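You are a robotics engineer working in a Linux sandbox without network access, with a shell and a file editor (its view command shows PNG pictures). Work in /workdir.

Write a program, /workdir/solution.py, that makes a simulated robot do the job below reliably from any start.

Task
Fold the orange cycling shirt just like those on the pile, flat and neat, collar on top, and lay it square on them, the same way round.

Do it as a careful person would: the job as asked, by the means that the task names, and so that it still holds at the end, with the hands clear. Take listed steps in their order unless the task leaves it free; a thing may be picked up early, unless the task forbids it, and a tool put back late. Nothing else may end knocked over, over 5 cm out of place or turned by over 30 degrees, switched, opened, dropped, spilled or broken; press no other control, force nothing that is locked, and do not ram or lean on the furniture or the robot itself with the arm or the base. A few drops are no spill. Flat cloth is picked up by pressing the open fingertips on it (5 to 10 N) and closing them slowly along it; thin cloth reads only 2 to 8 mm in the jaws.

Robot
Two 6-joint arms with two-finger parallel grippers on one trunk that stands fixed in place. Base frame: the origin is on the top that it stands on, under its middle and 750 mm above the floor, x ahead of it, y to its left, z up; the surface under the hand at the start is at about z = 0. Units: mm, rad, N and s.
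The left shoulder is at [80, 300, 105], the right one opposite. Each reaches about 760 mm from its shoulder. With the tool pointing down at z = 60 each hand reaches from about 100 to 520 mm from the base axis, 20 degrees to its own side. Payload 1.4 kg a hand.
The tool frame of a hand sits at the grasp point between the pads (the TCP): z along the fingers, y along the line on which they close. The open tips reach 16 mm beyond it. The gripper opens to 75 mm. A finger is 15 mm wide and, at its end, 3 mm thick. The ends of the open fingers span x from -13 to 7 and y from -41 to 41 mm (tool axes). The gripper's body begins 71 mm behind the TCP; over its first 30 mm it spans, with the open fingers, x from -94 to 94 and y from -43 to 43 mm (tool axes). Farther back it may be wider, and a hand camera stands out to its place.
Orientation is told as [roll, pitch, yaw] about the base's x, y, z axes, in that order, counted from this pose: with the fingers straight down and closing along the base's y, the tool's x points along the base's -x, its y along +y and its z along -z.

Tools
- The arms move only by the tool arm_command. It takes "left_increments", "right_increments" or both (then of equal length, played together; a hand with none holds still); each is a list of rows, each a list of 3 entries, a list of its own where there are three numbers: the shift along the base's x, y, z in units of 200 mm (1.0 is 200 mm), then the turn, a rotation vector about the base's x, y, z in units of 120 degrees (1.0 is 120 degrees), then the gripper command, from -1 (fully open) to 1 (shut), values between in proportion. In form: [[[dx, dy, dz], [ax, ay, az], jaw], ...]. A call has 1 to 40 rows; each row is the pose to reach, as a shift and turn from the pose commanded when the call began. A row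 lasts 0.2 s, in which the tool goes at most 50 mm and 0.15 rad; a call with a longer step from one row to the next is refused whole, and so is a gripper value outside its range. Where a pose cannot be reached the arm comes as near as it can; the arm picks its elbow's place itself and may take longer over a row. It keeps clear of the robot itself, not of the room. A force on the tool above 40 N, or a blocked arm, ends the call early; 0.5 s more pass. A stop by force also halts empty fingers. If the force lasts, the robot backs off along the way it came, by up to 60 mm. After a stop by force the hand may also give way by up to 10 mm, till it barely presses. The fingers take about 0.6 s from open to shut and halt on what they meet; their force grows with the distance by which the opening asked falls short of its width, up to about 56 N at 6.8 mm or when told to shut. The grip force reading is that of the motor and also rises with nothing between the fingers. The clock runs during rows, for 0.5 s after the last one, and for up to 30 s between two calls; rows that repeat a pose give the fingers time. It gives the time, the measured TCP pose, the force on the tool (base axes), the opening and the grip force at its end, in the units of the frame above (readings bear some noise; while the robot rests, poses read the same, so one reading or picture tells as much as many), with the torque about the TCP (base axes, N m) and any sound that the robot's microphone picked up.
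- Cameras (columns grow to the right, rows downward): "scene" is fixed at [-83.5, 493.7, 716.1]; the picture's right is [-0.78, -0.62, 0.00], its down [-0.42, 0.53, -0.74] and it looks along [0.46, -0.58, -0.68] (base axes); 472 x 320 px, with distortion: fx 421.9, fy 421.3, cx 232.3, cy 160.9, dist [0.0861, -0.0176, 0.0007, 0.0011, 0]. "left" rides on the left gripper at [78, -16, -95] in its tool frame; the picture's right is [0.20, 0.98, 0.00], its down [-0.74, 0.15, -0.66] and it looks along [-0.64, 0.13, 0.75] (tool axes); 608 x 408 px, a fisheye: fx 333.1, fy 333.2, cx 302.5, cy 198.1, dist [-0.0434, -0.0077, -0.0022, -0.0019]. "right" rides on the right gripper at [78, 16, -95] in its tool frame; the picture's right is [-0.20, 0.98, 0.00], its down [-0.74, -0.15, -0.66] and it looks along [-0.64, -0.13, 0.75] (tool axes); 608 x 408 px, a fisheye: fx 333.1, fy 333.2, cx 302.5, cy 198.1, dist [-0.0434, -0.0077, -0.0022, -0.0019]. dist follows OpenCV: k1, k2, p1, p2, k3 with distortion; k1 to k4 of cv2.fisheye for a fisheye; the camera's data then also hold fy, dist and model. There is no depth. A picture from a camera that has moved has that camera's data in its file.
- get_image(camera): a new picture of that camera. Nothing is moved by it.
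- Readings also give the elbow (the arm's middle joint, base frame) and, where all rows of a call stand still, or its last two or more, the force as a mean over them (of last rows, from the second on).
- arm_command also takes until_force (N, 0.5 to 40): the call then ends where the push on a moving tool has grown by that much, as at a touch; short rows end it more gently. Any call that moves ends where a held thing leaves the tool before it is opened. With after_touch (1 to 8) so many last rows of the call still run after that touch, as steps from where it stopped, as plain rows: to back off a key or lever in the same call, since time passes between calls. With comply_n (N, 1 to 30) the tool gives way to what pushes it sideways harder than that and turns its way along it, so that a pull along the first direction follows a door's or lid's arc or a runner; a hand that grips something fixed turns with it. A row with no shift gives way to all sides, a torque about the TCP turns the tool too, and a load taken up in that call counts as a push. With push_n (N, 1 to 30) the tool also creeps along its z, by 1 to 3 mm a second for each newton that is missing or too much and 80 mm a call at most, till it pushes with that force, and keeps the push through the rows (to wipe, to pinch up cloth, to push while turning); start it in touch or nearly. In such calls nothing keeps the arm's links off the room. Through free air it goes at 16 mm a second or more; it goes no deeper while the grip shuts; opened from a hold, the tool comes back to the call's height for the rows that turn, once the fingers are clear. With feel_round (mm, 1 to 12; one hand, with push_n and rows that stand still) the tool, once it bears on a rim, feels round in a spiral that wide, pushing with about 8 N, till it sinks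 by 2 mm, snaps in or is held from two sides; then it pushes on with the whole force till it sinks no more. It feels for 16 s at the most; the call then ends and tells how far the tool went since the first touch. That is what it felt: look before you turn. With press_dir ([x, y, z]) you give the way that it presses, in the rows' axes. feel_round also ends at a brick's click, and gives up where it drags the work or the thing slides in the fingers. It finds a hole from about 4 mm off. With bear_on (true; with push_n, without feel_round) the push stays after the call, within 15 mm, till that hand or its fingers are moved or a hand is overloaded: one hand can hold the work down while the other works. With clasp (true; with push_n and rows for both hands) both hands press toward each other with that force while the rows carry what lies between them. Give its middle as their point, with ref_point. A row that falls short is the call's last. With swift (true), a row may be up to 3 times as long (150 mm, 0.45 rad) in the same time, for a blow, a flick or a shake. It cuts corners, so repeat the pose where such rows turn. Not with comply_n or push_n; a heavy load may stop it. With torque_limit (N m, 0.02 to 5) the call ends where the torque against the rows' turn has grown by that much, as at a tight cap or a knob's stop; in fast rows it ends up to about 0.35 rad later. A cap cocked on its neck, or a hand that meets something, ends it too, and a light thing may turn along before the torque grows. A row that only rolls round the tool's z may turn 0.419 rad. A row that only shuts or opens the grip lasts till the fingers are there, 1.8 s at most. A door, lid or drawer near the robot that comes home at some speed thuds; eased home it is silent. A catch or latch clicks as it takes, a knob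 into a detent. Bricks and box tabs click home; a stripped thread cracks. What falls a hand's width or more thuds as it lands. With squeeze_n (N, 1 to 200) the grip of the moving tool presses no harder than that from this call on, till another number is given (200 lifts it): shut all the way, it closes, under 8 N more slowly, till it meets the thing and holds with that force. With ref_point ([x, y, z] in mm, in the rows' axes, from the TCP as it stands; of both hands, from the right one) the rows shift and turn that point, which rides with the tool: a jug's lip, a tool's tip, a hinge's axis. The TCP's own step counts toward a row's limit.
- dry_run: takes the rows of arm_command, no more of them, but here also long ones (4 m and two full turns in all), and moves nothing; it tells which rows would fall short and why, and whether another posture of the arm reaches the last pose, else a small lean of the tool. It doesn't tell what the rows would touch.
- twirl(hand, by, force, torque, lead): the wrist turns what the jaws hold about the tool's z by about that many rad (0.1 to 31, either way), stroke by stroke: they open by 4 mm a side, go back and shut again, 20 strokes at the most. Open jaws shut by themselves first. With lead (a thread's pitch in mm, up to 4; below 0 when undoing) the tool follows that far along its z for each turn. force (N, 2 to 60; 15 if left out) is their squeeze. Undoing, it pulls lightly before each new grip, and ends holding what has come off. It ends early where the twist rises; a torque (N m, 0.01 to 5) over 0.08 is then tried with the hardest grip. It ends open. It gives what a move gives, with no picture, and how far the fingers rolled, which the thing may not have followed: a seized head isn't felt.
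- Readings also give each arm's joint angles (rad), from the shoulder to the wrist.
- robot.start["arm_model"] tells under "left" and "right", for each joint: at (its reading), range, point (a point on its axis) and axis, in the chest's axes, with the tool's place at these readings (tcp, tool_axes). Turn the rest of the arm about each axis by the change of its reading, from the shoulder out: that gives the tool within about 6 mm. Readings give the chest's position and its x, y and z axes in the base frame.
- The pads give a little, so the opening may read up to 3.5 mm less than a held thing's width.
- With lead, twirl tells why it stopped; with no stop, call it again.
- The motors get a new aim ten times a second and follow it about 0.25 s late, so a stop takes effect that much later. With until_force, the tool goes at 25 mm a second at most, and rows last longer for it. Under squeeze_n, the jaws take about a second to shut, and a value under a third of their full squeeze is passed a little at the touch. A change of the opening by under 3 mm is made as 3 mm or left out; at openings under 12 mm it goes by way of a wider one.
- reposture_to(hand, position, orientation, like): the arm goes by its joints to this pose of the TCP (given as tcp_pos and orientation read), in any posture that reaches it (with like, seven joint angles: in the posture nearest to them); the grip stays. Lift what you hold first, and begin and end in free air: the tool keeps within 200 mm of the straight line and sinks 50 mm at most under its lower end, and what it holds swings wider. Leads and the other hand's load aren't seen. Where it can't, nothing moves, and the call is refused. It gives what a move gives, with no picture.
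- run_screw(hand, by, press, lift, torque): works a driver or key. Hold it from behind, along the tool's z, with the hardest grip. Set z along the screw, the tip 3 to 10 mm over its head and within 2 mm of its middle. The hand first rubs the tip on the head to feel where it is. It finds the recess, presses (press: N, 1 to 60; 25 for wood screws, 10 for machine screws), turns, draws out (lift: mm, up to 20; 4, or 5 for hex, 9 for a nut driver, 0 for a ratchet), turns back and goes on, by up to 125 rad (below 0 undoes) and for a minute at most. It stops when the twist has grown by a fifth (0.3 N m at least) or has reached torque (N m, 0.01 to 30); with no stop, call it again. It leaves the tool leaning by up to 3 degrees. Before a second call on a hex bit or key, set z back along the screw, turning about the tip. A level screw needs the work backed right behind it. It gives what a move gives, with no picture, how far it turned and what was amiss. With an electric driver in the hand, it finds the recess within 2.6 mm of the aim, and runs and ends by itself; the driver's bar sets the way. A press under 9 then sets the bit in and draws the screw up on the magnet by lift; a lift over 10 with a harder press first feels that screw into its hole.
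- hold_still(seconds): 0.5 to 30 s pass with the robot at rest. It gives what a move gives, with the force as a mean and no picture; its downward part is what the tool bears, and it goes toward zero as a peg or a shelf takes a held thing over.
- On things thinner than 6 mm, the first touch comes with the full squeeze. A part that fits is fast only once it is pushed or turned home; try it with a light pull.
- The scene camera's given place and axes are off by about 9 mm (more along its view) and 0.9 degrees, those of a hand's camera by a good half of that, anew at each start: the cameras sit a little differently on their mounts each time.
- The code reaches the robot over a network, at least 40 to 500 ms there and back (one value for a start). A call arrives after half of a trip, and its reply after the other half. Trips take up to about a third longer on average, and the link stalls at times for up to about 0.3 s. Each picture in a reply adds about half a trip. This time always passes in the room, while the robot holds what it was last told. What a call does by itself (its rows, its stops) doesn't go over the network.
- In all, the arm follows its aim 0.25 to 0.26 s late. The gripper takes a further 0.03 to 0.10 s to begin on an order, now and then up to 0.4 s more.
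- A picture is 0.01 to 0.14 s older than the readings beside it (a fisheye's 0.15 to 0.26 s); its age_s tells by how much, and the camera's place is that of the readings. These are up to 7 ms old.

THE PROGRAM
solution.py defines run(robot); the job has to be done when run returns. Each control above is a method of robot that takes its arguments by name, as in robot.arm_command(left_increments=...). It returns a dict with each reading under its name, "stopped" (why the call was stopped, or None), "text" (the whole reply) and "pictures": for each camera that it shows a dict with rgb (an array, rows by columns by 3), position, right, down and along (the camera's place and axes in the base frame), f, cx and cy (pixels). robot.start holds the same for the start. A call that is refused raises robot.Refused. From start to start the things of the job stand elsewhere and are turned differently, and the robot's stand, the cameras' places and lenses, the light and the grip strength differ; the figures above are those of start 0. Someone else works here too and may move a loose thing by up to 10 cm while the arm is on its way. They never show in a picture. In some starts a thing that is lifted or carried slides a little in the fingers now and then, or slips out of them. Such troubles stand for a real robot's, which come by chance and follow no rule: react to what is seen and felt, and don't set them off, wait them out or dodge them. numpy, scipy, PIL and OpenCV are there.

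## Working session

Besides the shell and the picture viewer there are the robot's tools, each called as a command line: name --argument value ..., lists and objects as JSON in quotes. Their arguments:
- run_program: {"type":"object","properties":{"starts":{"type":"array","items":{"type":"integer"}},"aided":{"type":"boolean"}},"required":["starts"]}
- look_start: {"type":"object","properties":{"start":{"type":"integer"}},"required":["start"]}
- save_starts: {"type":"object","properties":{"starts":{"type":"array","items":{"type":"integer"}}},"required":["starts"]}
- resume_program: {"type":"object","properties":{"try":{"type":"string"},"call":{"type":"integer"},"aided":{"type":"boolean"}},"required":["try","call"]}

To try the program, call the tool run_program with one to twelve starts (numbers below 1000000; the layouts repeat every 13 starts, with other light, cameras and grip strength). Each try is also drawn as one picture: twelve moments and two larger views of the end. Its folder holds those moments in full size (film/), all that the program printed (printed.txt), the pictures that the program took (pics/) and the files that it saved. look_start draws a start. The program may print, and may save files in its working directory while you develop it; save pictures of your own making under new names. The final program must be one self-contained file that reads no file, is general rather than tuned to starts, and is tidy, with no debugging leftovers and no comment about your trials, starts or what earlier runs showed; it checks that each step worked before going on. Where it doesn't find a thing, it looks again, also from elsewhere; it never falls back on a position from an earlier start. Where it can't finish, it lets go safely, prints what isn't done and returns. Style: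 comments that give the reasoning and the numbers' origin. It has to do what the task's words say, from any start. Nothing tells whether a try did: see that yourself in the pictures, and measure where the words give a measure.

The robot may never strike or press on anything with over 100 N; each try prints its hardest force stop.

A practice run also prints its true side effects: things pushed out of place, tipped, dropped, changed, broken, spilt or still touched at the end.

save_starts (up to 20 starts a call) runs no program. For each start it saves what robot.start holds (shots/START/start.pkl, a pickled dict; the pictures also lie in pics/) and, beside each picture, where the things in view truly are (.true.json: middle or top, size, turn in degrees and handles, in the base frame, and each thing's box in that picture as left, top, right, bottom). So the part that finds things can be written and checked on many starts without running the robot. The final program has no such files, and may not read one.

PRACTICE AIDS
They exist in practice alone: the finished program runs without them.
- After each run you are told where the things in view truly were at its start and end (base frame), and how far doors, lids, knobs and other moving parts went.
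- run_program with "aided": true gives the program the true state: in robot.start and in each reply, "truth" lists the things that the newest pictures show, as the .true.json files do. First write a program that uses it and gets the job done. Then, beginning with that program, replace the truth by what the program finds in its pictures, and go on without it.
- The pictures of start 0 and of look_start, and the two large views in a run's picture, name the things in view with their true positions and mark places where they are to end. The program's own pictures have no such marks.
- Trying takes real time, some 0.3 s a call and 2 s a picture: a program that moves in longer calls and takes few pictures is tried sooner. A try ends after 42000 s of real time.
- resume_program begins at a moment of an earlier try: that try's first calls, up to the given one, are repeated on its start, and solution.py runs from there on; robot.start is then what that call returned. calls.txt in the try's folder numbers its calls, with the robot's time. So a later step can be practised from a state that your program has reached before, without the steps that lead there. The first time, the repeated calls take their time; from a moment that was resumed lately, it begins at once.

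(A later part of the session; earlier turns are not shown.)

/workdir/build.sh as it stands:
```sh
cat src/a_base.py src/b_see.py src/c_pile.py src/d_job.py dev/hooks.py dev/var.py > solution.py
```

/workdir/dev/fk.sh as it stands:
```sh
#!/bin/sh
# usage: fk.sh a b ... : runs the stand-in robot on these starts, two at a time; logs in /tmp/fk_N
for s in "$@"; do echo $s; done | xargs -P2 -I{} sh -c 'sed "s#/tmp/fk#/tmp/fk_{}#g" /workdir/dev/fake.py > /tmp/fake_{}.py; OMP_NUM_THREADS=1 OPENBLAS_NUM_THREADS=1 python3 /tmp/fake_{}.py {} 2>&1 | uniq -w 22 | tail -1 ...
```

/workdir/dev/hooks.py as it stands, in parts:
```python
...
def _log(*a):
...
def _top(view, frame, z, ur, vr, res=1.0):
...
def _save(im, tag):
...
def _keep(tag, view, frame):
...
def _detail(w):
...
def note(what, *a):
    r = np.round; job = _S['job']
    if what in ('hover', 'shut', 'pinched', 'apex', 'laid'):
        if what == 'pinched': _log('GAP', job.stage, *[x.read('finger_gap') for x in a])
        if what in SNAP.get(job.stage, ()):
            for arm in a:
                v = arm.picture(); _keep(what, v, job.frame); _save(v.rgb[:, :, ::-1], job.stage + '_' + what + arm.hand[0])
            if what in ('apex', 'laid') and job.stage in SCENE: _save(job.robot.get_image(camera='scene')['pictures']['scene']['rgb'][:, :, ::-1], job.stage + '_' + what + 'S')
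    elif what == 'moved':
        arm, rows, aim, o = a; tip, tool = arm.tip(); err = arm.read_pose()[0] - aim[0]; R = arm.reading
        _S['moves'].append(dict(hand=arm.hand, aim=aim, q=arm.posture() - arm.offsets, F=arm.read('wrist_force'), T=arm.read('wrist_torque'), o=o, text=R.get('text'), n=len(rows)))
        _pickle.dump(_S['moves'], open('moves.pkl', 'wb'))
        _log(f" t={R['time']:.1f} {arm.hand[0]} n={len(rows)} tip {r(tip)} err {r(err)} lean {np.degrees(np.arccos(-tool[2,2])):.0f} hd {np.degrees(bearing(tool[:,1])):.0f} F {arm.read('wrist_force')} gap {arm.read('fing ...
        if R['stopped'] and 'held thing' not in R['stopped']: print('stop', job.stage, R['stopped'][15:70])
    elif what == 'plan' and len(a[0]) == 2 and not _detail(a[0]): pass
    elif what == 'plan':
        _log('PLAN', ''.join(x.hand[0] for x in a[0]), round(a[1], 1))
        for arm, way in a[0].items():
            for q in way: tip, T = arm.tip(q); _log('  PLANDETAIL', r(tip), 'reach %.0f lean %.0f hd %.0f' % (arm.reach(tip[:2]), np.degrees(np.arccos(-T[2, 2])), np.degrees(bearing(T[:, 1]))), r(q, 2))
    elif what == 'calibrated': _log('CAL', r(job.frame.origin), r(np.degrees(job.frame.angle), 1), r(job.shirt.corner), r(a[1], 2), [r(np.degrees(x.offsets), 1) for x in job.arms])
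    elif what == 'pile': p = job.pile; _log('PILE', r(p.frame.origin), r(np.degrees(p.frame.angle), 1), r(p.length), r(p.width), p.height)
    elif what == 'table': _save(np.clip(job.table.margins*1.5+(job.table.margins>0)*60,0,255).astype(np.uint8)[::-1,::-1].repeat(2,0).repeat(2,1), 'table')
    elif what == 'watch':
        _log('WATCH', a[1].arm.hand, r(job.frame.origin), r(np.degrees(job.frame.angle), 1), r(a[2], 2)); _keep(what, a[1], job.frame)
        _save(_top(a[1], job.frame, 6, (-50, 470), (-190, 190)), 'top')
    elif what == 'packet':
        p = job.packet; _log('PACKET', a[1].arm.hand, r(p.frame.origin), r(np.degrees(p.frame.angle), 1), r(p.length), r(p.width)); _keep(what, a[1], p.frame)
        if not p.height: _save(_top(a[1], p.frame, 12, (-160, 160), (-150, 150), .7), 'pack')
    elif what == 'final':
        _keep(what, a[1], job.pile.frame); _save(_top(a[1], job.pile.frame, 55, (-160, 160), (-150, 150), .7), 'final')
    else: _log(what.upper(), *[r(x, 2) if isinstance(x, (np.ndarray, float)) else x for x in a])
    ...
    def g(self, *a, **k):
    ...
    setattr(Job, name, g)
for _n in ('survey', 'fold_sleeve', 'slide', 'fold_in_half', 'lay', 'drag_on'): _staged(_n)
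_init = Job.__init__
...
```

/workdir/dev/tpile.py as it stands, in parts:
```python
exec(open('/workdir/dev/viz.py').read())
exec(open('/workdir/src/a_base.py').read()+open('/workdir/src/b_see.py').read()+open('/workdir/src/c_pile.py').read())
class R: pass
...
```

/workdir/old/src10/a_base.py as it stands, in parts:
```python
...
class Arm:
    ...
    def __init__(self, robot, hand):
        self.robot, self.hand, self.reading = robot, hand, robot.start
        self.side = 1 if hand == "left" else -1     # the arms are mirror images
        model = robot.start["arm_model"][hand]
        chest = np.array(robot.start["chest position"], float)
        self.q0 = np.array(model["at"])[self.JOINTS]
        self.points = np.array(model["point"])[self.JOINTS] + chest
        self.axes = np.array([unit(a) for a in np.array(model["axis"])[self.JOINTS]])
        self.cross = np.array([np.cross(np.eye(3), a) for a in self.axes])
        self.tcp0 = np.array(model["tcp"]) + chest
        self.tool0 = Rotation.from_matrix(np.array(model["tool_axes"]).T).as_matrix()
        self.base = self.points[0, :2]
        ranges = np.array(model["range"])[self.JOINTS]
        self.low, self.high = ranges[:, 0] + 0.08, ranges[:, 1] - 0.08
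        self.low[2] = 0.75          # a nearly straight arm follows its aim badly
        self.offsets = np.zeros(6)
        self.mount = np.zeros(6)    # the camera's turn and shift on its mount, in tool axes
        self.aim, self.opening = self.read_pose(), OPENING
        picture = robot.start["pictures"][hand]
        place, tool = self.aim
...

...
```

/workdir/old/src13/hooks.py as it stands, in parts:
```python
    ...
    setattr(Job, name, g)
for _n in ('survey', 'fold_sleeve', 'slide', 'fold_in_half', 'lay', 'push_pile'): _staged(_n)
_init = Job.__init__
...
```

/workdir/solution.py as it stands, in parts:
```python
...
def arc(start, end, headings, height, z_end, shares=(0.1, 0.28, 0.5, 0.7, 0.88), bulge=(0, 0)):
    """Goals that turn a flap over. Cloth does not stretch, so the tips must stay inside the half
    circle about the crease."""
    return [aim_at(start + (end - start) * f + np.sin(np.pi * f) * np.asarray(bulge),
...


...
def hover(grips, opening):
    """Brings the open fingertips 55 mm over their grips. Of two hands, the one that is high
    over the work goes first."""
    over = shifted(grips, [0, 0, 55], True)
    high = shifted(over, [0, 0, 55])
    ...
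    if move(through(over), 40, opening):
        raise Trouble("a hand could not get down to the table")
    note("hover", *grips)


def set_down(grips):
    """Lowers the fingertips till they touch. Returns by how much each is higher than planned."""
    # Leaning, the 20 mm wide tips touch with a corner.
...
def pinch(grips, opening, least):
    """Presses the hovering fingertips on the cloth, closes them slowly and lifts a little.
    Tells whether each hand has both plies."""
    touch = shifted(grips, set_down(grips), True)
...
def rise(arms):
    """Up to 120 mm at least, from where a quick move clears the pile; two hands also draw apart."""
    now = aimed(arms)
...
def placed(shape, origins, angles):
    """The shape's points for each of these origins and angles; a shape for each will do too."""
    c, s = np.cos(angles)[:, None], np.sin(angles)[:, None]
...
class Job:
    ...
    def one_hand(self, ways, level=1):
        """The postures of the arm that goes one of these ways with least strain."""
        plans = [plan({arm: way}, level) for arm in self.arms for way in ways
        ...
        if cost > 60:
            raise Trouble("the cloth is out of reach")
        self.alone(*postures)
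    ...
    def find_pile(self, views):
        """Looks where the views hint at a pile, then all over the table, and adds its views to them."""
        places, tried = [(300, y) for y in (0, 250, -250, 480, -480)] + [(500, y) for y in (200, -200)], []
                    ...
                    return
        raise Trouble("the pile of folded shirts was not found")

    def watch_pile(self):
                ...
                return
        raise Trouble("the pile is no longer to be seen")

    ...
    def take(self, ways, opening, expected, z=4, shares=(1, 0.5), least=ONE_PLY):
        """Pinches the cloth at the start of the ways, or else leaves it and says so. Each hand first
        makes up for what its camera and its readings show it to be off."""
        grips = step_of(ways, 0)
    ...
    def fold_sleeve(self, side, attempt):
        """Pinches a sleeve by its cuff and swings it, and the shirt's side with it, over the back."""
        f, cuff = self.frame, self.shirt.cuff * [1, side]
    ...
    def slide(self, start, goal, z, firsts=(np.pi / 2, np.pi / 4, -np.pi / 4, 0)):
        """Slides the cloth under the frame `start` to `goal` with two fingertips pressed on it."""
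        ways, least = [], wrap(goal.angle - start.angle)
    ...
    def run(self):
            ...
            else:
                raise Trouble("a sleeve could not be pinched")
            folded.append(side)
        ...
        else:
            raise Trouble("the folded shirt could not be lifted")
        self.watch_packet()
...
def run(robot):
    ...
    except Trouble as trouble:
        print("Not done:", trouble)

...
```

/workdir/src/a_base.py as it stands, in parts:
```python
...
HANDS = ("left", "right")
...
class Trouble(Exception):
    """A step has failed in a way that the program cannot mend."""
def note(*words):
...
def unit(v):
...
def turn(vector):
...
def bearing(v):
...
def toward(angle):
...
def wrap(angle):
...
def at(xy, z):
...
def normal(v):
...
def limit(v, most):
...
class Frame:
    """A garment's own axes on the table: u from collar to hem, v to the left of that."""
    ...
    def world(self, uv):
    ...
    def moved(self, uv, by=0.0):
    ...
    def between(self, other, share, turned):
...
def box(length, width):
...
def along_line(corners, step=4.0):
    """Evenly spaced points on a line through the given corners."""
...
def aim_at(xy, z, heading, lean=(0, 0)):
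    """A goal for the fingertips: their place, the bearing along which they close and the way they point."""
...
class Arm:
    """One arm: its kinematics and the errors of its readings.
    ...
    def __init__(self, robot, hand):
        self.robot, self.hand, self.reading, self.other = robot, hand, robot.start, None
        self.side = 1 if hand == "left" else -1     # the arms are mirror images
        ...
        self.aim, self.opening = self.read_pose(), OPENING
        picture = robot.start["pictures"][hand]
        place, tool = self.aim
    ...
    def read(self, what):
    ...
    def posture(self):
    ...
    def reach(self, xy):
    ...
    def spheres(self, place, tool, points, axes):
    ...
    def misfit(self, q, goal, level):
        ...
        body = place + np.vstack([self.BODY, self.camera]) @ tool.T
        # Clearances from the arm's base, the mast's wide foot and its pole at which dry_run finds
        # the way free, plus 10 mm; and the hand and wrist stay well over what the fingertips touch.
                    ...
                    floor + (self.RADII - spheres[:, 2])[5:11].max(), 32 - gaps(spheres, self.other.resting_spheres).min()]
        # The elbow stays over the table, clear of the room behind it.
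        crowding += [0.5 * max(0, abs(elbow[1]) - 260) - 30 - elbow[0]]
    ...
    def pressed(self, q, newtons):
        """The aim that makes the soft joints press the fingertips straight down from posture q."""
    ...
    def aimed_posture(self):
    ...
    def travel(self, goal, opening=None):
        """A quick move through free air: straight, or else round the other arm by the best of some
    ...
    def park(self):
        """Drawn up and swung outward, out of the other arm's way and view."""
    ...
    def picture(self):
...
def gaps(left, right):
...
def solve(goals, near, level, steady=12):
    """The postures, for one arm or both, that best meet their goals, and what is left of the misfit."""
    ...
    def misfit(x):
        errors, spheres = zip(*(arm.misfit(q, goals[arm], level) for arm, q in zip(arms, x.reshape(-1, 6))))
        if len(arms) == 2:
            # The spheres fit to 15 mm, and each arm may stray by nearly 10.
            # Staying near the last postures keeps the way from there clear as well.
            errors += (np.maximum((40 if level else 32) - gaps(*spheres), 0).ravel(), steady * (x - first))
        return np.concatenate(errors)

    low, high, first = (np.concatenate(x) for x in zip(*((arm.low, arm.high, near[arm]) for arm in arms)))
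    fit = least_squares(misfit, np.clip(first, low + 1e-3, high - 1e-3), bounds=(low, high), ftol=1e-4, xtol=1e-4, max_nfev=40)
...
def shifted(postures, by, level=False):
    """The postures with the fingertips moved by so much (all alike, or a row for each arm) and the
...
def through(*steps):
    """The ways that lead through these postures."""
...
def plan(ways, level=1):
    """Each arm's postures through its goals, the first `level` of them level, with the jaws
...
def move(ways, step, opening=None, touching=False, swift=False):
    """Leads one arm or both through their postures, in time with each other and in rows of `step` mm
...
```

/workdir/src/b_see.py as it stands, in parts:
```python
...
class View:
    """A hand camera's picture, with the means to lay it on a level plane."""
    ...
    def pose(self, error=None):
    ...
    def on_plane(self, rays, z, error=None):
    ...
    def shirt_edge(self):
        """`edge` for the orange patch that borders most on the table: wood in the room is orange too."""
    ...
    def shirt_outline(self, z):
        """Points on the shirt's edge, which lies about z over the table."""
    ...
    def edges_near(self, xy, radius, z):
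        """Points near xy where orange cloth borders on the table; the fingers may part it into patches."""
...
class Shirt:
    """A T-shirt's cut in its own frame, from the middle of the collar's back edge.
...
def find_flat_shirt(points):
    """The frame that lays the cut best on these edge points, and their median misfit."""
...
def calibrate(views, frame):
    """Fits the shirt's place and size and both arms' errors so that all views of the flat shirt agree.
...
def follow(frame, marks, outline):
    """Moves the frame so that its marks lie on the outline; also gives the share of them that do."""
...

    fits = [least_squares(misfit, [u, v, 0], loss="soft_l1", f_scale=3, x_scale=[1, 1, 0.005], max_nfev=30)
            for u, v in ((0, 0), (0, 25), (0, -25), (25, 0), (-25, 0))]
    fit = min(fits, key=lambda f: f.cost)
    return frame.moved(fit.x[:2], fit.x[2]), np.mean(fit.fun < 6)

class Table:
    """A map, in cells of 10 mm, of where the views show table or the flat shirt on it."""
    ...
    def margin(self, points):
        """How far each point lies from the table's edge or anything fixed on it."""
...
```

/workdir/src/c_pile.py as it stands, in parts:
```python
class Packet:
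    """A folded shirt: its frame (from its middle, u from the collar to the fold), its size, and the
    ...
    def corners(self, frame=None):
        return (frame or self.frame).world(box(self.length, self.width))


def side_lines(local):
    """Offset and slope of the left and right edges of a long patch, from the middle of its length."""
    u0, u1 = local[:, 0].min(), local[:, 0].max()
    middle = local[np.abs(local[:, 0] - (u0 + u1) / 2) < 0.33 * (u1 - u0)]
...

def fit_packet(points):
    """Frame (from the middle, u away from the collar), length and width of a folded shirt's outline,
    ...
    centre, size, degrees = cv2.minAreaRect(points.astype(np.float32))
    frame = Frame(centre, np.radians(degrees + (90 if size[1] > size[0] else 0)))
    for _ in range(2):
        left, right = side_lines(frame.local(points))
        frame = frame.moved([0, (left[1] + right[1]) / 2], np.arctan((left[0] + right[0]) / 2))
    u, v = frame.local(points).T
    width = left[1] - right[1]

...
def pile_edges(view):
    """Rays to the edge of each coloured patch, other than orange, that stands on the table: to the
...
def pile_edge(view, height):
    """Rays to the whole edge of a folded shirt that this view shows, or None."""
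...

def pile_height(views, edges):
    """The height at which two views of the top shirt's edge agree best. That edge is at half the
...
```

View /workdir/dev/m1.png

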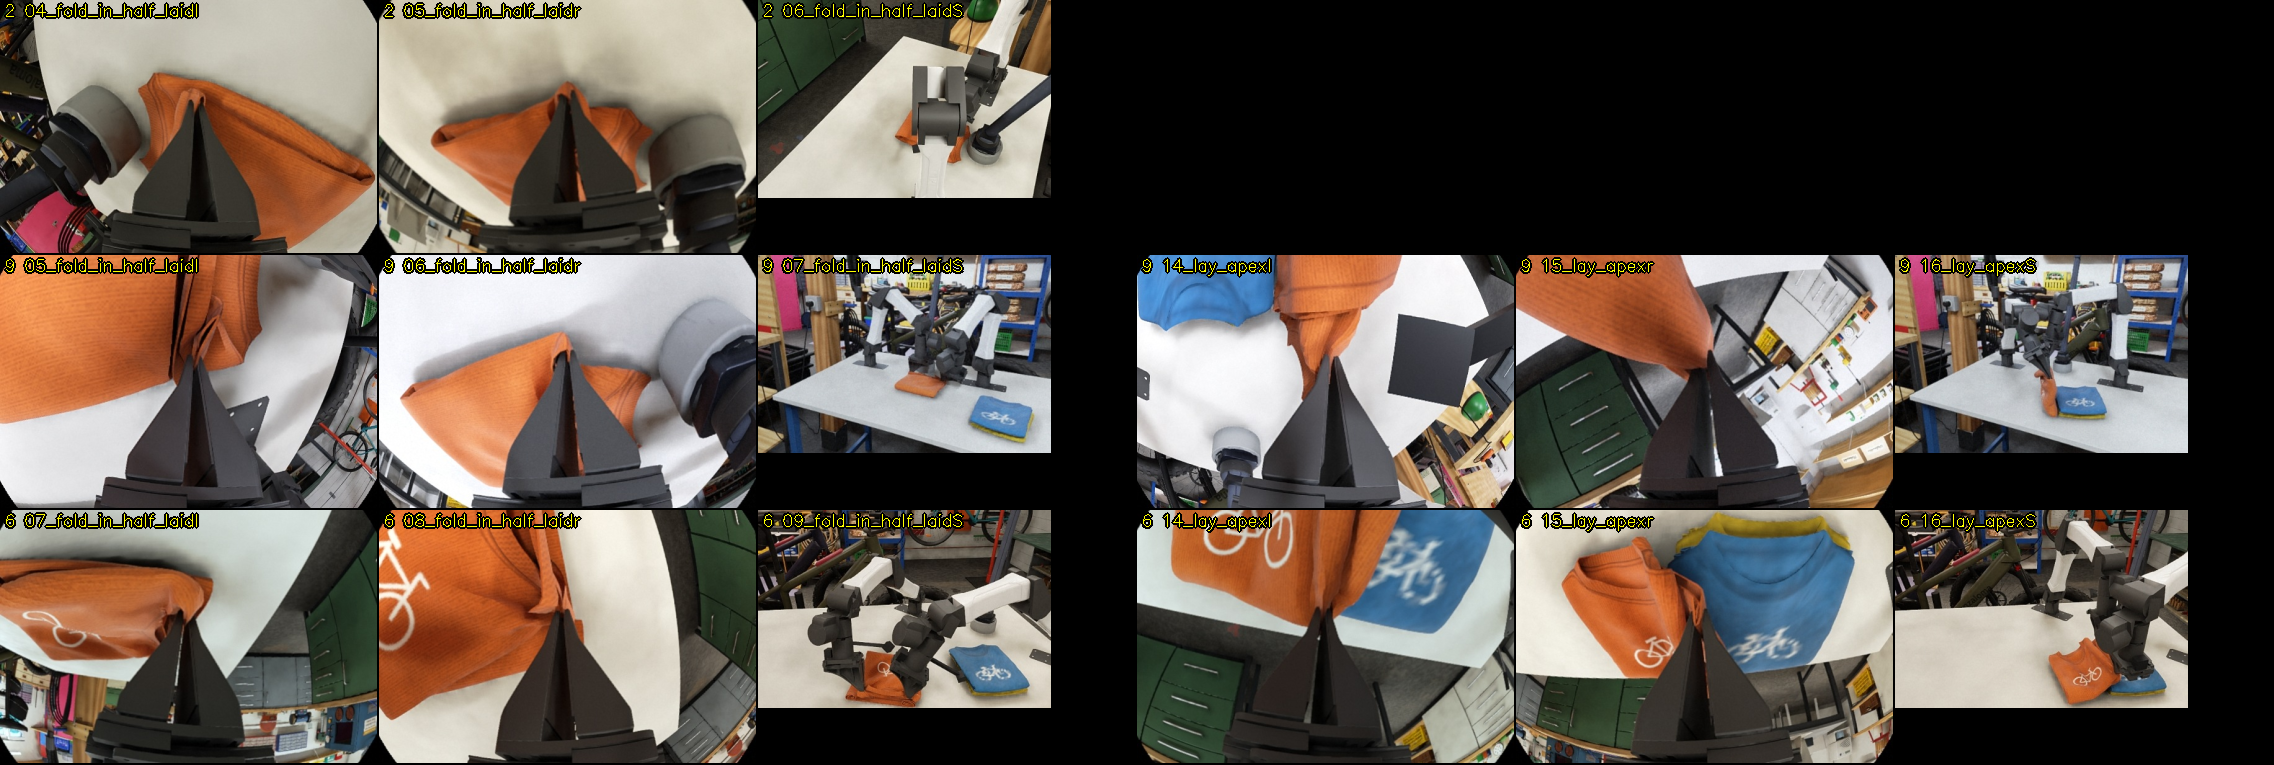

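```bash
cd /workdir; for d in runs/*; do f=$d/log.txt; [ -f $f ] && echo $d $(grep -E '^real' $f) $(grep -oE '^ t=[0-9.]+' $f | tail -1); done | awk '{split($1,a,"[/_]"); t=substr($4,3); if(t>0&&$3>0) printf "%s:%s %d/%d=%.0f\n",a[2],substr(a[3],6),$3,t,$3/t}' | tr '\n' ';' | fold -w 220; echo; sed -n '/== slide/,/PACKET/p' runs/013_start6/log.txt | grep -v PLANDET | cut -c1-150 | tail -42
```

```text
006:0 2099/154=14;006:1 2207/170=13;006:10 2189/173=13;006:11 2106/160=13;006:2 2347/192=12;006:3 1127/117=10;006:4 2273/180=13;006:5 1669/135=12;006:6 1959/177=11;006:7 1226/112=11;006:8 1909/149=13;006:9 2147/162=13;00
7:0 2251/137=16;007:1 2658/157=17;007:10 3015/186=16;007:11 2770/178=16;007:12 2966/192=15;007:2 3400/214=16;007:3 2738/140=19;007:4 3035/183=17;007:5 3011/179=17;007:7 3335/201=17;007:8 3105/177=18;007:9 3109/179=17;008
:0 156/51=3;008:1 163/59=3;008:2 165/64=3;008:7 151/50=3;010:0 3302/214=15;010:1 3724/289=13;010:10 2380/165=14;010:11 1940/136=14;010:12 1805/139=13;010:2 3734/318=12;010:3 3336/246=14;010:4 4069/342=12;010:5 2746/204=1
3;010:6 3334/242=14;010:7 1908/122=16;010:8 3292/224=15;012:0 6246/290=22;012:1 6121/318=19;012:10 2092/107=19;012:12 7613/350=22;012:2 7353/352=21;012:3 5610/290=19;012:4 5800/240=24;012:5 6944/329=21;012:6 1803/99=18;0
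12:7 6996/330=21;012:8 6296/246=26;012:9 6843/324=21;013:0 1667/188=9;013:1 1245/101=12;013:10 1192/96=12;013:12 1503/140=11;013:2 2181/212=10;013:3 1719/185=9;013:4 1222/107=11;013:5 1804/186=10;013:6 2710/295=9;013:7 1
218/119=10;013:8 1375/155=9;013:9 2723/296=9;015:0 2071/159=13;015:1 2004/142=14;015:10 2073/165=13;015:12 2390/190=13;015:2 2209/164=13;015:3 2770/218=13;015:4 2272/184=12;015:5 1925/162=12;015:6 2307/194=12;015:7 2096/
150=14;015:8 2239/160=14;015:9 1893/130=15;
 t=170.3 r n=2 tip [ 251. -325.   57.] err [ 3. -3. -1.] lean 7 hd 28 F [ 0.8 -0.9  1.1] gap 29.9 q [-0.4 -0.1  2.1  1.2  1.5  0.7]   
INPLACE left 25 [ 12.14 -20.38] 0.72
INPLACE right 117 [ 0.15 -8.14] 0.64
 t=173.2 l n=2 tip [ 197. -219.   34.] err [-4. -1. -1.] lean 37 hd 30 F [-1.4 -2.9  0.8] gap 29.9 q [1.4 0.6 1.4 0.5 1.7 0.2]   
 t=173.2 r n=2 tip [ 246. -327.   35.] err [ 1. -1.  1.] lean 9 hd 30 F [-1.6  1.8 -0.2] gap 29.9 q [-0.4 -0.   2.2  1.1  1.5  0.7]   
 t=174.8 l n=3 tip [ 200. -228.   23.] err [-1. -8. 18.] lean 40 hd 29 F [ 0.3 -0.1  4.3] gap 29.9 q [1.4 0.6 1.5 0.4 1.7 0.2]   
 t=174.8 r n=3 tip [ 246. -326.    2.] err [ 2. -0.  3.] lean 9 hd 30 F [-0.2 -0.3  0.7] gap 29.9 q [-0.4  0.   2.3  1.   1.5  0.7]   
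 t=179.6 l n=19 tip [ 203. -218.   20.] err [ 17. -48.  53.] lean 37 hd 29 F [ 0.4 -1.5  9.1] gap 2.9 q [1.3 0.6 1.4 0.4 1.8 0.2]   
 t=179.6 r n=19 tip [ 250. -327.   -0.] err [ 3.  8. 10.] lean 8 hd 30 F [1.7 1.6 8. ] gap 3.1 q [-0.4  0.   2.3  0.9  1.5  0.7]   
 t=181.8 l n=6 tip [ 204. -222.   26.] err [ 3. -3. -1.] lean 38 hd 30 F [-0.6  3.3 -0.7] gap 2.6 q [1.3 0.6 1.4 0.4 1.8 0.2]   
 t=181.8 r n=6 tip [ 244. -324.   23.] err [-1.  2. -3.] lean 10 hd 30 F [ 0.3  0.8 -2.2] gap 3.1 q [-0.4 -0.   2.2  1.1  1.5  0.7]   
GAP fold_in_half 2.6 3.1
 t=186.8 l n=20 tip [534. -19.  28.] err [ 3. -9. 11.] lean 28 hd 31 F [-4.2  0.4  0.9] gap 2.6 q [ 0.6  1.   0.7  1.   1.4 -0.4]   
 t=186.8 r n=20 tip [ 592. -128.   23.] err [-5.  1.  7.] lean 22 hd 29 F [-4.9 -0.2 -0.6] gap 2.9 q [0.2 1.  0.8 1.1 1.3 1.2]   
 t=190.9 l n=6 tip [577.  14.  22.] err [-1. -2. -8.] lean 31 hd 31 F [ 4.9 -2.  -0.2] gap 15.8 q [ 0.5  1.   0.7  0.9  1.4 -0.5]   
 t=190.9 r n=6 tip [ 643. -102.   28.] err [-2. -0. -2.] lean 32 hd 29 F [-2.4 -0.9 -2. ] gap 15.8 q [0.2 1.  0.7 0.8 1.4 1.3]   
 t=192.7 l n=4 tip [567.  37. 114.] err [ 2. -3. -6.] lean 35 hd 31 F [ 0.2 -0.7 -0.1] gap 15.8 q [ 0.5  0.8  0.7  1.   1.4 -0.6]   
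 t=192.7 r n=4 tip [ 659. -126.  105.] err [  1.  -0. -15.] lean 39 hd 28 F [-5.7 -0.8 -2.3] gap 15.8 q [0.2 0.9 0.7 0.8 1.3 1.3]   
 t=194.8 l n=6 tip [324. 444. 217.] err [ 4.  1. -3.] lean 25 hd 119 F [ 0.  -0.4 -0.3] gap 15.8 q [-0.5 -0.1  1.5  1.3  1.6 -0. ] sw  
 t=196.8 r n=5 tip [ 411. -193.  419.] err [-1.  2.  4.] lean 50 hd -21 F [-1.   0.   0.8] gap 0.0 q [ 0.1 -0.   0.9  1.4  1.3  1.9] sw  
PACKET right [ 506. -104.] 208.5 227.0 205.0
== slide
PLAN r 0.0
 t=207.6 l n=6 tip [320. 440. 226.] err [-0. -3.  7.] lean 26 hd 119 F [-0.5 -0.1  1.8] gap 0.0 q [-0.5 -0.1  1.5  1.3  1.6  0. ] sw  
 t=210.2 r n=8 tip [ 505. -101.  121.] err [-0.  3.  5.] lean 12 hd -147 F [-1.6 -0.1  0.2] gap 74.4 q [ 0.6  0.8  0.7  1.5  1.7 -1.6] sw  
 t=211.5 r n=2 tip [ 505. -101.   69.] err [-2.  3.  8.] lean 9 hd -147 F [-1.2 -0.1  0.1] gap 74.4 q [ 0.6  0.9  0.8  1.5  1.7 -1.6]   
 t=213.4 r n=4 tip [ 505. -102.    9.] err [-1.  2.  7.] lean 1 hd -151 F [-6.5 -3.6 -0.5] gap 74.4 q [ 0.5  0.9  0.9  1.3  1.6 -1.6]   
 t=219.8 r n=27 tip [425. -97.   4.] err [-9. 10. 18.] lean 3 hd 50 F [1.8 1.7 7.2] gap 74.4 q [0.4 0.7 1.2 1.2 1.6 1.1]   
 t=221.1 r n=2 tip [440. -99.   4.] err [-10.  11.  19.] lean 3 hd 48 F [-6.  -0.5  3.6] gap 74.4 q [0.4 0.8 1.2 1.2 1.6 1.1]   
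 t=223.5 r n=6 tip [441. -96. 108.] err [ 2.  2. -6.] lean 4 hd 47 F [5.3 2.6 2.3] gap 74.4 q [0.4 0.7 0.9 1.5 1.5 1.1]   
 t=225.5 r n=5 tip [ 471. -168.  359.] err [-1. -1. -4.] lean 41 hd -15 F [ 0.3 -0.6  0.5] gap 0.0 q [0.1 0.2 0.8 1.4 1.3 1.9] sw  
PACKET right [450. -92.] 61.5 230.0 202.0
== slide
PLAN r 0.0
 t=231.0 r n=11 tip [451. -93. 124.] err [ 0. -1.  8.] lean 7 hd -164 F [-1.2 -1.3  0.5] gap 73.7 q [ 0.6  0.6  0.9  1.5  1.6 -1.3] sw  
 t=232.3 r n=2 tip [451. -92.  68.] err [ 0. -0.  6.] lean 0 hd -163 F [1.1 0.5 0.4] gap 73.7 q [ 0.6  0.8  1.   1.4  1.6 -1.3]   
 t=234.0 r n=4 tip [453. -90.  10.] err [3. 2. 8.] lean 1 hd -163 F [0.9 0.8 2.5] gap 73.7 q [ 0.6  0.8  1.2  1.2  1.6 -1.3]   
 t=236.8 r n=9 tip [436. -49.   5.] err [ 10. -11.  20.] lean 2 hd -178 F [-1.5 -3.9  3.9] gap 73.7 q [ 0.7  0.9  1.   1.3  1.6 -0.9]   
 t=238.3 r n=2 tip [433. -38.   5.] err [ 10. -12.  20.] lean 2 hd -178 F [-2.9 -4.8  5. ] gap 73.7 q [ 0.7  0.9  0.9  1.3  1.6 -0.9]   
 t=240.4 r n=6 tip [435. -38. 110.] err [ 2.  0. -5.] lean 9 hd -178 F [ 0.4 -0.4 -0.2] gap 73.7 q [ 0.7  0.7  0.8  1.5  1.6 -0.9]   
 t=243.5 r n=10 tip [ 398. -154.  414.] err [ 2. -1. -1.] lean 49 hd -14 F [0.  0.7 2.1] gap 0.0 q [0.2 0.  0.9 1.4 1.3 1.9] sw  
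PACKET right [433. -43.] 48.6 229.0 203.0
```

```bash
cd /workdir; mkdir -p old/src15; cp src/*.py dev/hooks.py dev/var.py old/src15/; sed -n 1,150p src/d_job.py | diff - <(sed -n 1,150p old/src13/d_job.py) | head -120; grep -h '^PILE' runs/01[235]_start*/log.txt | awk '{print $(NF-2),$(NF-1)}' | sort | uniq -c | sort -k2 -n | tr '\n' ';'
```

```text
5,8c5,7
< P = dict(vh=76, wide=8, apex=0.58, bulge=15, swing=(0.15, 0.4, 0.65, 0.88), sleeve_iron=15, push=10, slide_push=8,
<          half='collar', half_apex=0.75, half_open=30, half_in=18, half_short=30, half_z=20, half_iron=55, half_swing=(0.1, 0.3, 0.55, 0.8, 0.94),
<          how='hang', fold_open=44, fold_in=8, lay_slope=0.85, lay_short=33, drop=12, lay_iron=16, lay_step=18,
<          side_open=44, side_in=8, drag_z=110, drag_short=22)
---
> P = dict(vh=76, wide=8, apex=0.58, bulge=25, swing=(0.15, 0.4, 0.65, 0.88), sleeve_iron=25, push=10, slide_push=8,
>          half='collar', half_apex=0.5, half_open=30, half_in=9, half_short=30, half_z=20, half_iron=55, half_step=30,
>          side_open=44, side_in=8, drag_z=45, drag_short=22, roll_z=115, stop=False, bear=235)
60c59
< def pinch(grips, opening, least):
---
> def pinch(grips, opening):
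69c68
<     return holding(grips, least)
---
>     return holding(grips, ONE_PLY)
150a150
> def rim(length, width):
      3 216.0 173.0;      2 217.0 174.0;      5 217.0 175.0;      1 218.0 175.0;      2 219.0 176.0;      6 219.0 180.0;      7 219.0 177.0;      2 220.0 179.0;      3 220.0 176.0;      6 220.0 178.0;      6 220.0 180.0;     18 220.0 177.0;      7 221.0 178.0;     10 221.0 177.0;
```

```bash
cd /workdir; python3 - <<'E'
import re
a=open('src/a_base.py').read()
old=a[a.index("        # Clearances from the arm's base, the mast's"):a.index("        # The elbow stays over the table")]
new='''        # The hand and the wrist stay well over what the fingertips touch, and over the pile.
        parts = np.vstack([body, spheres[5:11] - np.outer(self.RADII[5:11], [0, 0, 1])])
        floor = min(goal[0][2], 60) + 48
        if self.pile:
            floor = np.maximum(floor, (self.pile.height + 30) * np.clip((70 - self.pile.distance(parts[:, :2])) / 35, 0, 1))
        # Clearances from the arm's base, the mast's wide foot and its pole at which dry_run finds
        # the way free, plus 10 mm.
        crowding = [*(112 - self.reach(body[:, :2])), *(76 - np.hypot(np.hypot(*body[:, :2].T), np.maximum(body[:, 2] - 105, 0))),
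                    (30 + self.RADII - np.hypot(*spheres[:, :2].T)).max(), (floor - parts[:, 2]).max()]
'''
a=a.replace(old,new)
a=a.replace("self.robot, self.hand, self.reading, self.other = robot, hand, robot.start, None","self.robot, self.hand, self.reading = robot, hand, robot.start\n        self.other = self.pile = None")
old=a[a.index("        if len(arms) == 2:\n            # The spheres"):a.index("        return np.concatenate(errors)")]
new='''        if len(arms) == 2:
            # The spheres fit to 15 mm, and each arm may stray by nearly 10.
            # Staying near the last postures keeps the way from there clear as well.
            errors += (np.maximum((40 if level else 35) - gaps(*spheres), 0).ravel(), steady * (x - first))
        else:
            errors += ([max(32 - gaps(spheres[0], arms[0].other.resting_spheres).min(), 0)],)
'''
a=a.replace(old,new)
open('src/a_base.py','w').write(a)

c=open('src/c_pile.py').read()
c=c.replace('''        return (frame or self.frame).world(box(self.length, self.width))
''','''        return (frame or self.frame).world(box(self.length, self.width))

    def distance(self, points, frame=None):
        beyond = np.abs((frame or self.frame).local(points)) - [self.length / 2, self.width / 2]
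        return np.linalg.norm(np.maximum(beyond, 0), axis=-1)
''')
c=c.replace('''def fit_packet(points):''','''def square_up(points, frame):
    """The frame shifted sideways and turned to run midway between these points' two side edges."""
    for _ in range(2):
        left, right = side_lines(frame.local(points))
        frame = frame.moved([0, (left[1] + right[1]) / 2], np.arctan((left[0] + right[0]) / 2))
    return frame


def end_at(local, v, way):
    """How far along u an outline reaches at this v, forward (way 1) or backward (-1)."""
    half = local[way * (local[:, 0] - local[:, 0].mean()) >= 0]
    off = np.abs(half[:, 1] - v)
    return way * (way * half[off <= max(7, off.min()), 0]).max()


def fit_box(points, frame):
    """The packet whose outline these points are, and which lies roughly along `frame`."""
    frame = square_up(points, frame)
    near, far = np.percentile(frame.local(points)[:, 0], [1, 92])
    frame = frame.moved([(near + far) / 2, 0])
    left, right = side_lines(frame.local(points))
    return Packet(frame, far - near, left[1] - right[1])


def fit_packet(points):''')
c=c.replace('''    frame = Frame(centre, np.radians(degrees + (90 if size[1] > size[0] else 0)))
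    for _ in range(2):
        left, right = side_lines(frame.local(points))
        frame = frame.moved([0, (left[1] + right[1]) / 2], np.arctan((left[0] + right[0]) / 2))
    u, v = frame.local(points).T
''','''    frame = square_up(points, Frame(centre, np.radians(degrees + (90 if size[1] > size[0] else 0))))
    left, right = side_lines(frame.local(points))
    u, v = frame.local(points).T
''')
open('src/c_pile.py','w').write(c)

b=open('src/b_see.py').read()
old=b[b.index("    fits = [least_squares(misfit, [u, v, 0]"):b.index("    fit = min(fits, key=lambda f: f.cost)\n    return frame.moved(fit.x[:2]")]
new='''    # Someone may have moved the shirt by up to 100 mm.
    guesses = sorted(itertools.product(range(-100, 101, 20), range(-100, 101, 20), [0]), key=lambda x: np.minimum(misfit(x), 25).sum())
    fits = [least_squares(misfit, x, loss="soft_l1", f_scale=3, x_scale=[1, 1, 0.005], max_nfev=30) for x in [(0, 0, 0)] + guesses[:4]]
'''
b=b.replace(old,new)
open('src/b_see.py','w').write(b)
E
cat > src/d_job.py <<'E'


# ---------------------------------------------------------------- handling cloth

P = dict(vh=76, wide=8, apex=0.58, bulge=15, swing=(0.15, 0.4, 0.65, 0.88), sleeve_iron=20, push=10, slide_push=8, strip_press=250,
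         hem_apex=0.5, hem_open=30, hem_in=17, hem_inset=19, hem_short=42, hem_z=18, hem_iron=12, hem_step=35, hem_across=False,
         fold_open=44, fold_in=8, fold_inset=19, tilt=0.13, lay_slope=0.85, lay_back=10, lay_short=33, drop=12, lay_iron=16, lay_step=18,
         spread=2, relay=True, stop=False)

RING = np.array([toward(a) for a in np.arange(0, 6.2, 0.5)])
ONE_PLY = 1.55      # mm; a doubled ply reads 1.3 in the jaws, the shirt's two plies 2.4 or more


def arc(start, end, headings, height, z_end, shares, bulge=(0, 0)):
    """Goals that turn a flap over. Cloth does not stretch, so the tips must stay inside the half
    circle about the crease."""
    return [aim_at(start + (end - start) * f + np.sin(np.pi * f) * np.asarray(bulge),
                   10 + (z_end - 10) * f + (height - (10 + z_end) / 2) * np.sin(np.pi * f)**0.8,
                   headings[0] + (headings[1] - headings[0]) * f) for f in (*shares, 1.0)]


def mirror(point, a, b):
    d = unit(np.subtract(b, a))
    return 2 * (a + d * ((np.asarray(point) - a) @ d)) - point


def part(ways, first, last=None):
    return {arm: postures[first:last] for arm, postures in ways.items()}


def step_of(ways, i):
    return {arm: way[i] for arm, way in ways.items()}


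def level(shifts):
    return np.pad(np.atleast_2d(shifts), ((0, 0), (0, 1)))


def amend(ways, i, shifts):
    for arm, q in shifted(step_of(ways, i), level(shifts)).items():
        ways[arm][i] = q


def pressing(postures, newtons):
    return {arm: arm.pressed(q, newtons) for arm, q in postures.items()}


def hover(grips, opening):
    """Brings the open fingertips 55 mm over their grips. Of two hands, the one that is high
    over the work goes first."""
    over = shifted(grips, [0, 0, 55], True)
    high = shifted(over, [0, 0, 55])
    for arm in sorted(grips, key=lambda arm: -arm.tip()[0][2]):
        arm.travel(high[arm], opening=opening)
    if move(through(over), 40, opening):
        raise Trouble("a hand could not get down to the table")
    note("hover", *grips)


def set_down(grips):
    """Lowers the fingertips till they touch. Returns by how much each is higher than planned."""
    # Leaning, the 20 mm wide tips touch with a corner.
    depths = [[0, 0, 10 * abs(arm.tip(q)[1][2, 0]) - 4] for arm, q in grips.items()]
    move(through(shifted(grips, depths, True)), 16, touching=True)
    return [[0, 0, arm.tip()[0][2] - arm.tip(q)[0][2]] for arm, q in grips.items()]


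def pinch(grips, opening):
    """Presses the hovering fingertips on the cloth, closes them slowly and lifts a little.
    Tells whether each hand has more than one ply."""
    touch = shifted(grips, set_down(grips), True)
    rows = through(*(pressing(touch, P['push'] + 0.6 * (-1)**i) for i in range(15)))
    move(rows, 16, [opening] * 2 + list(np.linspace(opening, 0, 13)[1:]) + [0], touching=True)
    note("shut", *grips)
    move(through(shifted(grips, [0, 0, 24], True)), 14, 0)
    note("pinched", *grips)
    return holding(grips, ONE_PLY)


def holding(arms, least=0.5):
    return all(arm.read("finger_gap") > least for arm in arms)


def aimed(arms):
    return {arm: arm.aimed_posture() for arm in arms}


def rise(arms):
    """Up to 120 mm at least, from where a quick move clears the pile; two hands also draw apart."""
    now = aimed(arms)
    tips = np.array([arm.tip(q)[0] for arm, q in now.items()])
    up = np.outer(np.maximum(45, 120 - tips[:, 2]), [0, 0, 1])
    move(through(shifted(now, up / 2), shifted(now, up + (tips - tips.mean(0)) * [0.25, 0.25, 0])), 35)


def let_go(arms, forward=(0, 0), opening=30, iron=0):
    """Opens while moving on by `forward` (one for all hands, or one each), so that no finger rakes
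    the flap back, strokes it flat for another `iron` mm and rises."""
    now, forward = aimed(arms), level(forward)
    clear = forward + iron * np.array([unit(f) for f in forward])
    steps = [shifted(now, by) for by in (forward / 2, forward, clear, clear + [0, 0, 14])]
    move(through(*steps), 15, [opening / 2] + [opening] * 3)
    rise(arms)


def carry(ways, step, first=1, last=None, swift=False):
    """Moves held cloth along a part of the ways. Where a hand loses it, the hands go back the way
    they came, which lays the cloth as it was, and let go. Tells whether they got through."""
    arm = next(iter(ways))
    for _ in range(3):
        stopped = move(part(ways, first, last), step, 0, swift=swift)
        if not stopped and holding(ways):
            return True
        first += int(np.argmin([np.linalg.norm(arm.tip(q)[0] - arm.tip()[0]) for q in ways[arm][first:last]]))
        note("stopped", stopped, first)
        if not holding(ways):
            break
    if any(holding([arm]) for arm in ways):
        move({arm: way[first:0:-1] + [shifted({arm: way[0]}, [0, 0, 12])[arm]] for arm, way in ways.items()}, 25, 0)
    let_go(ways)
    return False


def displacement(arm, expected, z, centre, radius):
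    """How far the cloth's edges round `centre` lie from the expected ones, as a hovering hand's own
    camera sees them, or None if they are not there at all."""
    seen = arm.picture().edges_near(centre, radius, z)[::3]
    if len(seen) < 12:
        note("inplace", arm.hand, len(seen))
        return None
    tree = cKDTree(expected)
    # The small second term keeps the shift along a straight edge, which cannot be seen, at zero.
    fit = least_squares(lambda d: np.r_[tree.query(seen - d + 100)[0], 0.3 * (d - 100)], [100.0, 100.0], loss="cauchy", f_scale=4, diff_step=0.01)
    note("inplace", arm.hand, len(seen), fit.x - 100, float(np.median(fit.fun[:-2])))
    return fit.x - 100 if np.median(fit.fun[:-2]) < 5 and np.linalg.norm(fit.x - 100) < 28 else None


# ---------------------------------------------------------------- making room

def placed(shape, origins, angles):
    """The shape's points for each of these origins and angles; a shape for each will do too."""
    c, s = np.cos(angles)[:, None], np.sin(angles)[:, None]
    shape = np.asarray(shape, float)
    return origins[:, None] + np.stack([c * shape[..., 0] - s * shape[..., 1], s * shape[..., 0] + c * shape[..., 1]], -1)


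def candidates(xs, ys, degrees):
    x, y, a = (g.ravel() for g in np.meshgrid(xs, ys, np.radians(degrees)))
    return np.c_[x, y], a


def only(frame):
    return frame.origin[None], np.array([frame.angle])


def rim(length, width):
    corners = box(length, width)
    return along_line(np.vstack([corners, corners[:1]]), 45)


def pushed(pile, origins, angles, pushes, share=1.0, gap=0.0):
    """Where the pile and the fingertips are after a share of these pushes (bearing in the pile's frame,
    length, curvature). The fingers slip along its side, so it only goes ahead and in curves, like a cart."""
    way, far, bend = pushes.T
    by = share * far * bend
    chord = share * far * np.sinc(by / 2 / np.pi)
    origins = placed(np.c_[chord, 0 * chord][:, None], origins, angles + way + by / 2)[:, 0]
    # Friction resists a curve with the force times 6000 mm^2 (between the values for a slab that bears
    # evenly and at its corners) times the curvature; the fingertips stand that far off the middle.
    depth = np.where(np.abs(np.cos(way)) > 0.5, pile.length, pile.width) / 2 + 10 + gap
    return origins, angles + by, placed(np.c_[-depth, -6000 * bend][:, None], origins, angles + way + by)[:, 0]


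class Job:
    def __init__(self, robot):
        self.robot = robot
        left, right = self.arms = [Arm(robot, hand) for hand in HANDS]
        left.other, right.other = right, left
        self.last = self.frame = self.shirt = self.pile = self.table = self.outline = self.packet = self.home = None
        self.doubted = False

    # ------------------------------------------------------------ choosing arms

    def alone(self, arm):
        arm.other.park()
        self.last = arm
        return arm

    def one_hand(self, ways, level=1):
        """The postures of the arm that goes one of these ways with least strain."""
        plans = [plan({arm: way}, level) for arm in self.arms for way in ways
                 if max(arm.reach(goal[0][:2]) for goal in way) < 700]
        postures, cost = min(plans, key=lambda p: p[1] - 3 * (self.last in p[0]), default=(None, np.inf))
        if cost > 60:
            raise Trouble("the cloth is out of reach")
        note("plan", postures, cost)
        self.alone(*postures)
        return postures

    def two_hands(self, ways):
        """Both arms' postures for two ways side by side, the left one first."""
        postures, cost = plan(dict(zip(self.arms, ways)))
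        note("plan", postures, cost)
        if cost > 75:
            raise Trouble("the cloth is out of the two hands' reach")
        return postures

    def strain(self, u, origins, angles, far=490, near=220):
        """By how many mm two hands side by side, at this u in each of these frames, are outside the zone
        where they hardly need to lean: not too far, nor too near their own bases, the other arm's base or
        the mast, and with the right arm not swung outward."""
        grips = np.moveaxis(placed([(u, 70), (u, -70)], origins, angles), 1, 0)
        x, y = (grips[1] - self.arms[1].base).T
        excess = [-y - 0.1 * x]
        for arm, grip in zip(self.arms, grips):
            excess += [arm.reach(grip) - far, near - arm.reach(grip), near - 30 - arm.other.reach(grip), near - 50 - np.hypot(*grip.T)]
        return np.linalg.norm(np.maximum(excess, 0), axis=0)

    # ------------------------------------------------------------ looking

    def look(self, region, side=0):
        arm = min(self.arms, key=lambda arm: arm.reach(region.mean(0)) - 120 * (arm is self.last))
        return self.alone(arm).look(region, side)

    def survey(self):
        views = [View(self.robot.start["pictures"][arm.hand], arm) for arm in self.arms]
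        seen = np.vstack([view.shirt_outline(2.5) for view in views])
        middle = np.clip(np.median(seen, axis=0), [330, -260], [430, 260]) if len(seen) else np.array([350.0, 0])
        views.append(self.look(middle + 250 * RING))
        near = self.last
        frame, misfit = find_flat_shirt(views[-1].shirt_outline(2.5))
        outline = frame.world(along_line(Shirt().outline, 60))
        for arm in sorted(self.arms, key=lambda a: a is not near):
            self.alone(arm)
            if arm is not near:
                views.append(arm.look(outline))
            first = np.sign(arm.posture()[5])
            # One view from low down, with the wrist as it is when it pinches.
            middle = frame.world([200, 0]) - arm.base
            out = np.clip((np.linalg.norm(middle) - 420) / 400, 0, 0.6)
            arm.travel(np.array([-arm.side * bearing(middle), 0.1 + out, 1.5 - out, 1.43, np.pi / 2, 0]))
            views.append(arm.picture())
            views.append(arm.look(outline, -first))
        self.frame, self.shirt, misfit = calibrate(views, frame)
        note("calibrated", self, misfit)
        self.find_pile(views)
        self.table = Table(views, self.pile)
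        note("table", self)

    def find_pile(self, views):
        """Looks where the views hint at a pile, then all over the table, and adds its views to them."""
        places, tried = [(300, y) for y in (0, 250, -250, 480, -480)] + [(500, y) for y in (200, -200)], []
        for _ in range(10):
            hints = [np.median(view.on_plane(rays, 30), axis=0) for view in views[::-1] if view.shut
                     for rays, _ in pile_edges(view) if len(rays) > 100]
            fresh = [np.array(p, float) for p in hints + places if p[0] > 120 and min(arm.reach(p) for arm in self.arms) < 560
                     and all(np.linalg.norm(p - old) > 60 for old in tried)]
            if not fresh:
                break
            tried.append(fresh[0])
            views.append(self.look(fresh[0] + 190 * RING))
            rays = pile_edge(views[-1], 30)
            if rays is not None:
                middle = fit_packet(views[-1].on_plane(rays, 30))[0].origin
                views.append(self.last.look(middle + 170 * RING, -np.sign(self.last.posture()[5])))
                other = pile_edge(views[-1], 30)
                if other is not None:
                    height = pile_height(views[-2:], (rays, other), self.shirt)
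                    self.pile = Packet(*fit_packet(views[-1].on_plane(other, height - 10))[:3], height)
                    for arm in self.arms:
                        arm.pile = self.pile
                    note("pile", self)
                    return
        raise Trouble("the pile of folded shirts was not found")

    def watch_pile(self):
        for radius in (170, 280):
            view = self.look(self.pile.frame.origin + radius * RING)
            rays = pile_edge(view, self.pile.height - 10)
            if rays is not None:
                self.pile.frame = fit_packet(view.on_plane(rays, self.pile.height - 10))[0]
                note("pile", self, view)
                return
        raise Trouble("the pile is no longer to be seen")

    def see_shirt(self, region, z):
        """Finds the whole outline of the orange cloth, if need be from elsewhere."""
        side, middle = 0, region.mean(0)
        for wider in (1, 1.2, 1.6):
            view = self.look(middle + wider * (region - middle), side)
            edge = view.shirt_edge()
            if edge is not None:
                self.outline = view.on_plane(edge[0][edge[1]], z)
                if edge[1].mean() > 0.8 or wider > 1.5:
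                    return view
                middle = (self.outline.min(0) + self.outline.max(0)) / 2
                region = region - region.mean(0) + middle
            side = -np.sign(self.last.posture()[5])
        raise Trouble("the orange shirt is no longer to be seen")

    def watch(self, folded=()):
        """Looks at the shirt from above and brings its frame up to date. The marks are the edges that
        folding leaves in place: collar, mid-hem and any unfolded side."""
        shirt, wide = self.shirt, 150 if len(folded) == 2 else 260
        view = self.see_shirt(self.frame.world([(u, v) for u in (-30, 120, 280, shirt.length + 20) for v in (-wide, 0, wide)]), 4)
        marks = [along_line(np.vstack([shirt.half[3::-1], shirt.half[1:4] * [1, -1]]), 3),
                 along_line([(shirt.length, -60), (shirt.length, 60)], 6)]
        marks += [along_line(shirt.half[4:] * [1, side], 25) for side in (1, -1) if side not in folded]
        self.frame, share = follow(self.frame, np.vstack(marks), self.outline)
        note("watch", self, view, share)

    def watch_packet(self):
        packet = self.packet
        view = self.see_shirt(packet.frame.origin + 170 * RING, packet.height + 9)
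        self.packet = fit_box(self.outline, packet.frame)
        self.packet.height = packet.height
        note("packet", self, view)

    # ------------------------------------------------------------ folding

    def take(self, ways, opening, expected, z=4, shares=(1, 0.5)):
        """Pinches the cloth at the start of the ways, or else leaves it and says so. Each hand first
        makes up for what its camera and its readings show it to be off."""
        grips = step_of(ways, 0)
        hover(grips, opening)
        shifts = [displacement(arm, expected, z, arm.tip()[0][:2], 120) for arm in grips]
        # Someone may have moved the cloth. If a fresh look has just confirmed its place, that counts.
        self.doubted = any(shift is None for shift in shifts) and not self.doubted
        if self.doubted:
            rise(ways)
            return False
        shifts = np.array([(0 if shift is None else shift) + limit((arm.tip(q)[0] - arm.tip()[0])[:2], 10)
                           for shift, (arm, q) in zip(shifts, grips.items())])
        ways.update({arm: [q] + ways[arm][1:] for arm, q in shifted(grips, level(shifts), True).items()})
        for i, share in enumerate(shares, 1):
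            amend(ways, i, share * shifts)
        grips = step_of(ways, 0)
        move(through(shifted(grips, [0, 0, 32], True)), 30)
        if not pinch(grips, opening):
            move(through(shifted(grips, [0, 0, 12])), 14)
            let_go(ways, opening=opening)
            return False
        return True

    def fold_sleeve(self, side, attempt):
        """Pinches a sleeve by its cuff and swings it, and the shirt's side with it, over the back."""
        f, cuff = self.frame, self.shirt.cuff * [1, side]
        inward = -side * normal(unit(cuff[1] - cuff[0]))
        crease = np.array([(0, side * (self.pile.width / 2 + P['wide'])), (self.shirt.length, side * P['vh'])])
        held = cuff.mean(0) + 20 * inward + (0, 0, 14, -14)[attempt] * unit(cuff[1] - cuff[0])
        outward = mirror(held + inward, *crease) - mirror(held, *crease)
        target = mirror(held, *crease) + 22 * outward
        heading = f.angle + bearing(inward)
        way = arc(f.world(held), f.world(target), (heading, heading + wrap(bearing(-outward) - bearing(inward))),
                  P['apex'] * np.linalg.norm(target - held) / 2, 14, P['swing'], P['bulge'] * f.axes[0])
        ways = self.one_hand([[aim_at(f.world(held), 2, heading)] + way])
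        if not (self.take(ways, 30, f.world(along_line(self.shirt.outline, 1))) and carry(ways, 125, 1, -1, True) and carry(ways, 20, len(way))):
            return False
        note("laid", *ways)
        let_go(ways, -15 * outward @ f.axes, 24, P['sleeve_iron'])
        return True

    def slide(self, start, goal, z, firsts=(np.pi / 2, np.pi / 4, -np.pi / 4, 0)):
        """Slides the cloth under the frame `start` to `goal` with two fingertips pressed on it."""
        ways, least = [], wrap(goal.angle - start.angle)
        for swing in (least, least - 2 * np.pi * np.sign(least)):
            shares = np.linspace(0, 1, 7 if abs(swing) > 0.8 else 4)
            frames = [start.between(goal, min(1, (1.5 if abs(swing) > 2 else 1) * s), swing * s) for s in shares]
            if abs(swing) < 3.9:
                ways += [[aim_at(f.origin, z, f.angle + first) for f in frames] for first in firsts]
        ways = self.one_hand(ways, 9)
        (arm, way), = ways.items()
        hover({arm: way[0]}, 74)
        higher = set_down({arm: way[0]})
        steps = [shifted({arm: q}, higher, True) for q in way]
        move(through(*(pressing(step, P['slide_push']) for step in steps[:1] + steps)), 16, touching=True)
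        note("laid", arm)
        # The soft wrist trails its aim; making up for that at the end brings the load to its goal.
        tip, tool = arm.tip()
        wanted, wanted_tool = arm.tip(steps[-1][arm])
        heading = 2 * bearing(wanted_tool[:, 1]) - bearing(tool[:, 1])
        beyond = solve({arm: (wanted + at(limit((wanted - tip)[:2], 25), 0), heading, wanted_tool[:, 2])}, steps[-1], True)[0]
        move(through(pressing(beyond, P['slide_push'])), 10, touching=True)
        here = {arm: arm.posture()}
        move(through(pressing(here, P['slide_push'] / 2), shifted(here, [0, 0, 25]), shifted(here, [0, 0, 110])), 30)

    def hem_strain(self, origins, angles):
        """`strain` for folding a strip whose collar lies so, and how far the hands then best draw it
        away from the robot between pinching its hem and folding."""
        hem, pulls = self.shirt.length - P['hem_in'], np.arange(10, 91, 10)
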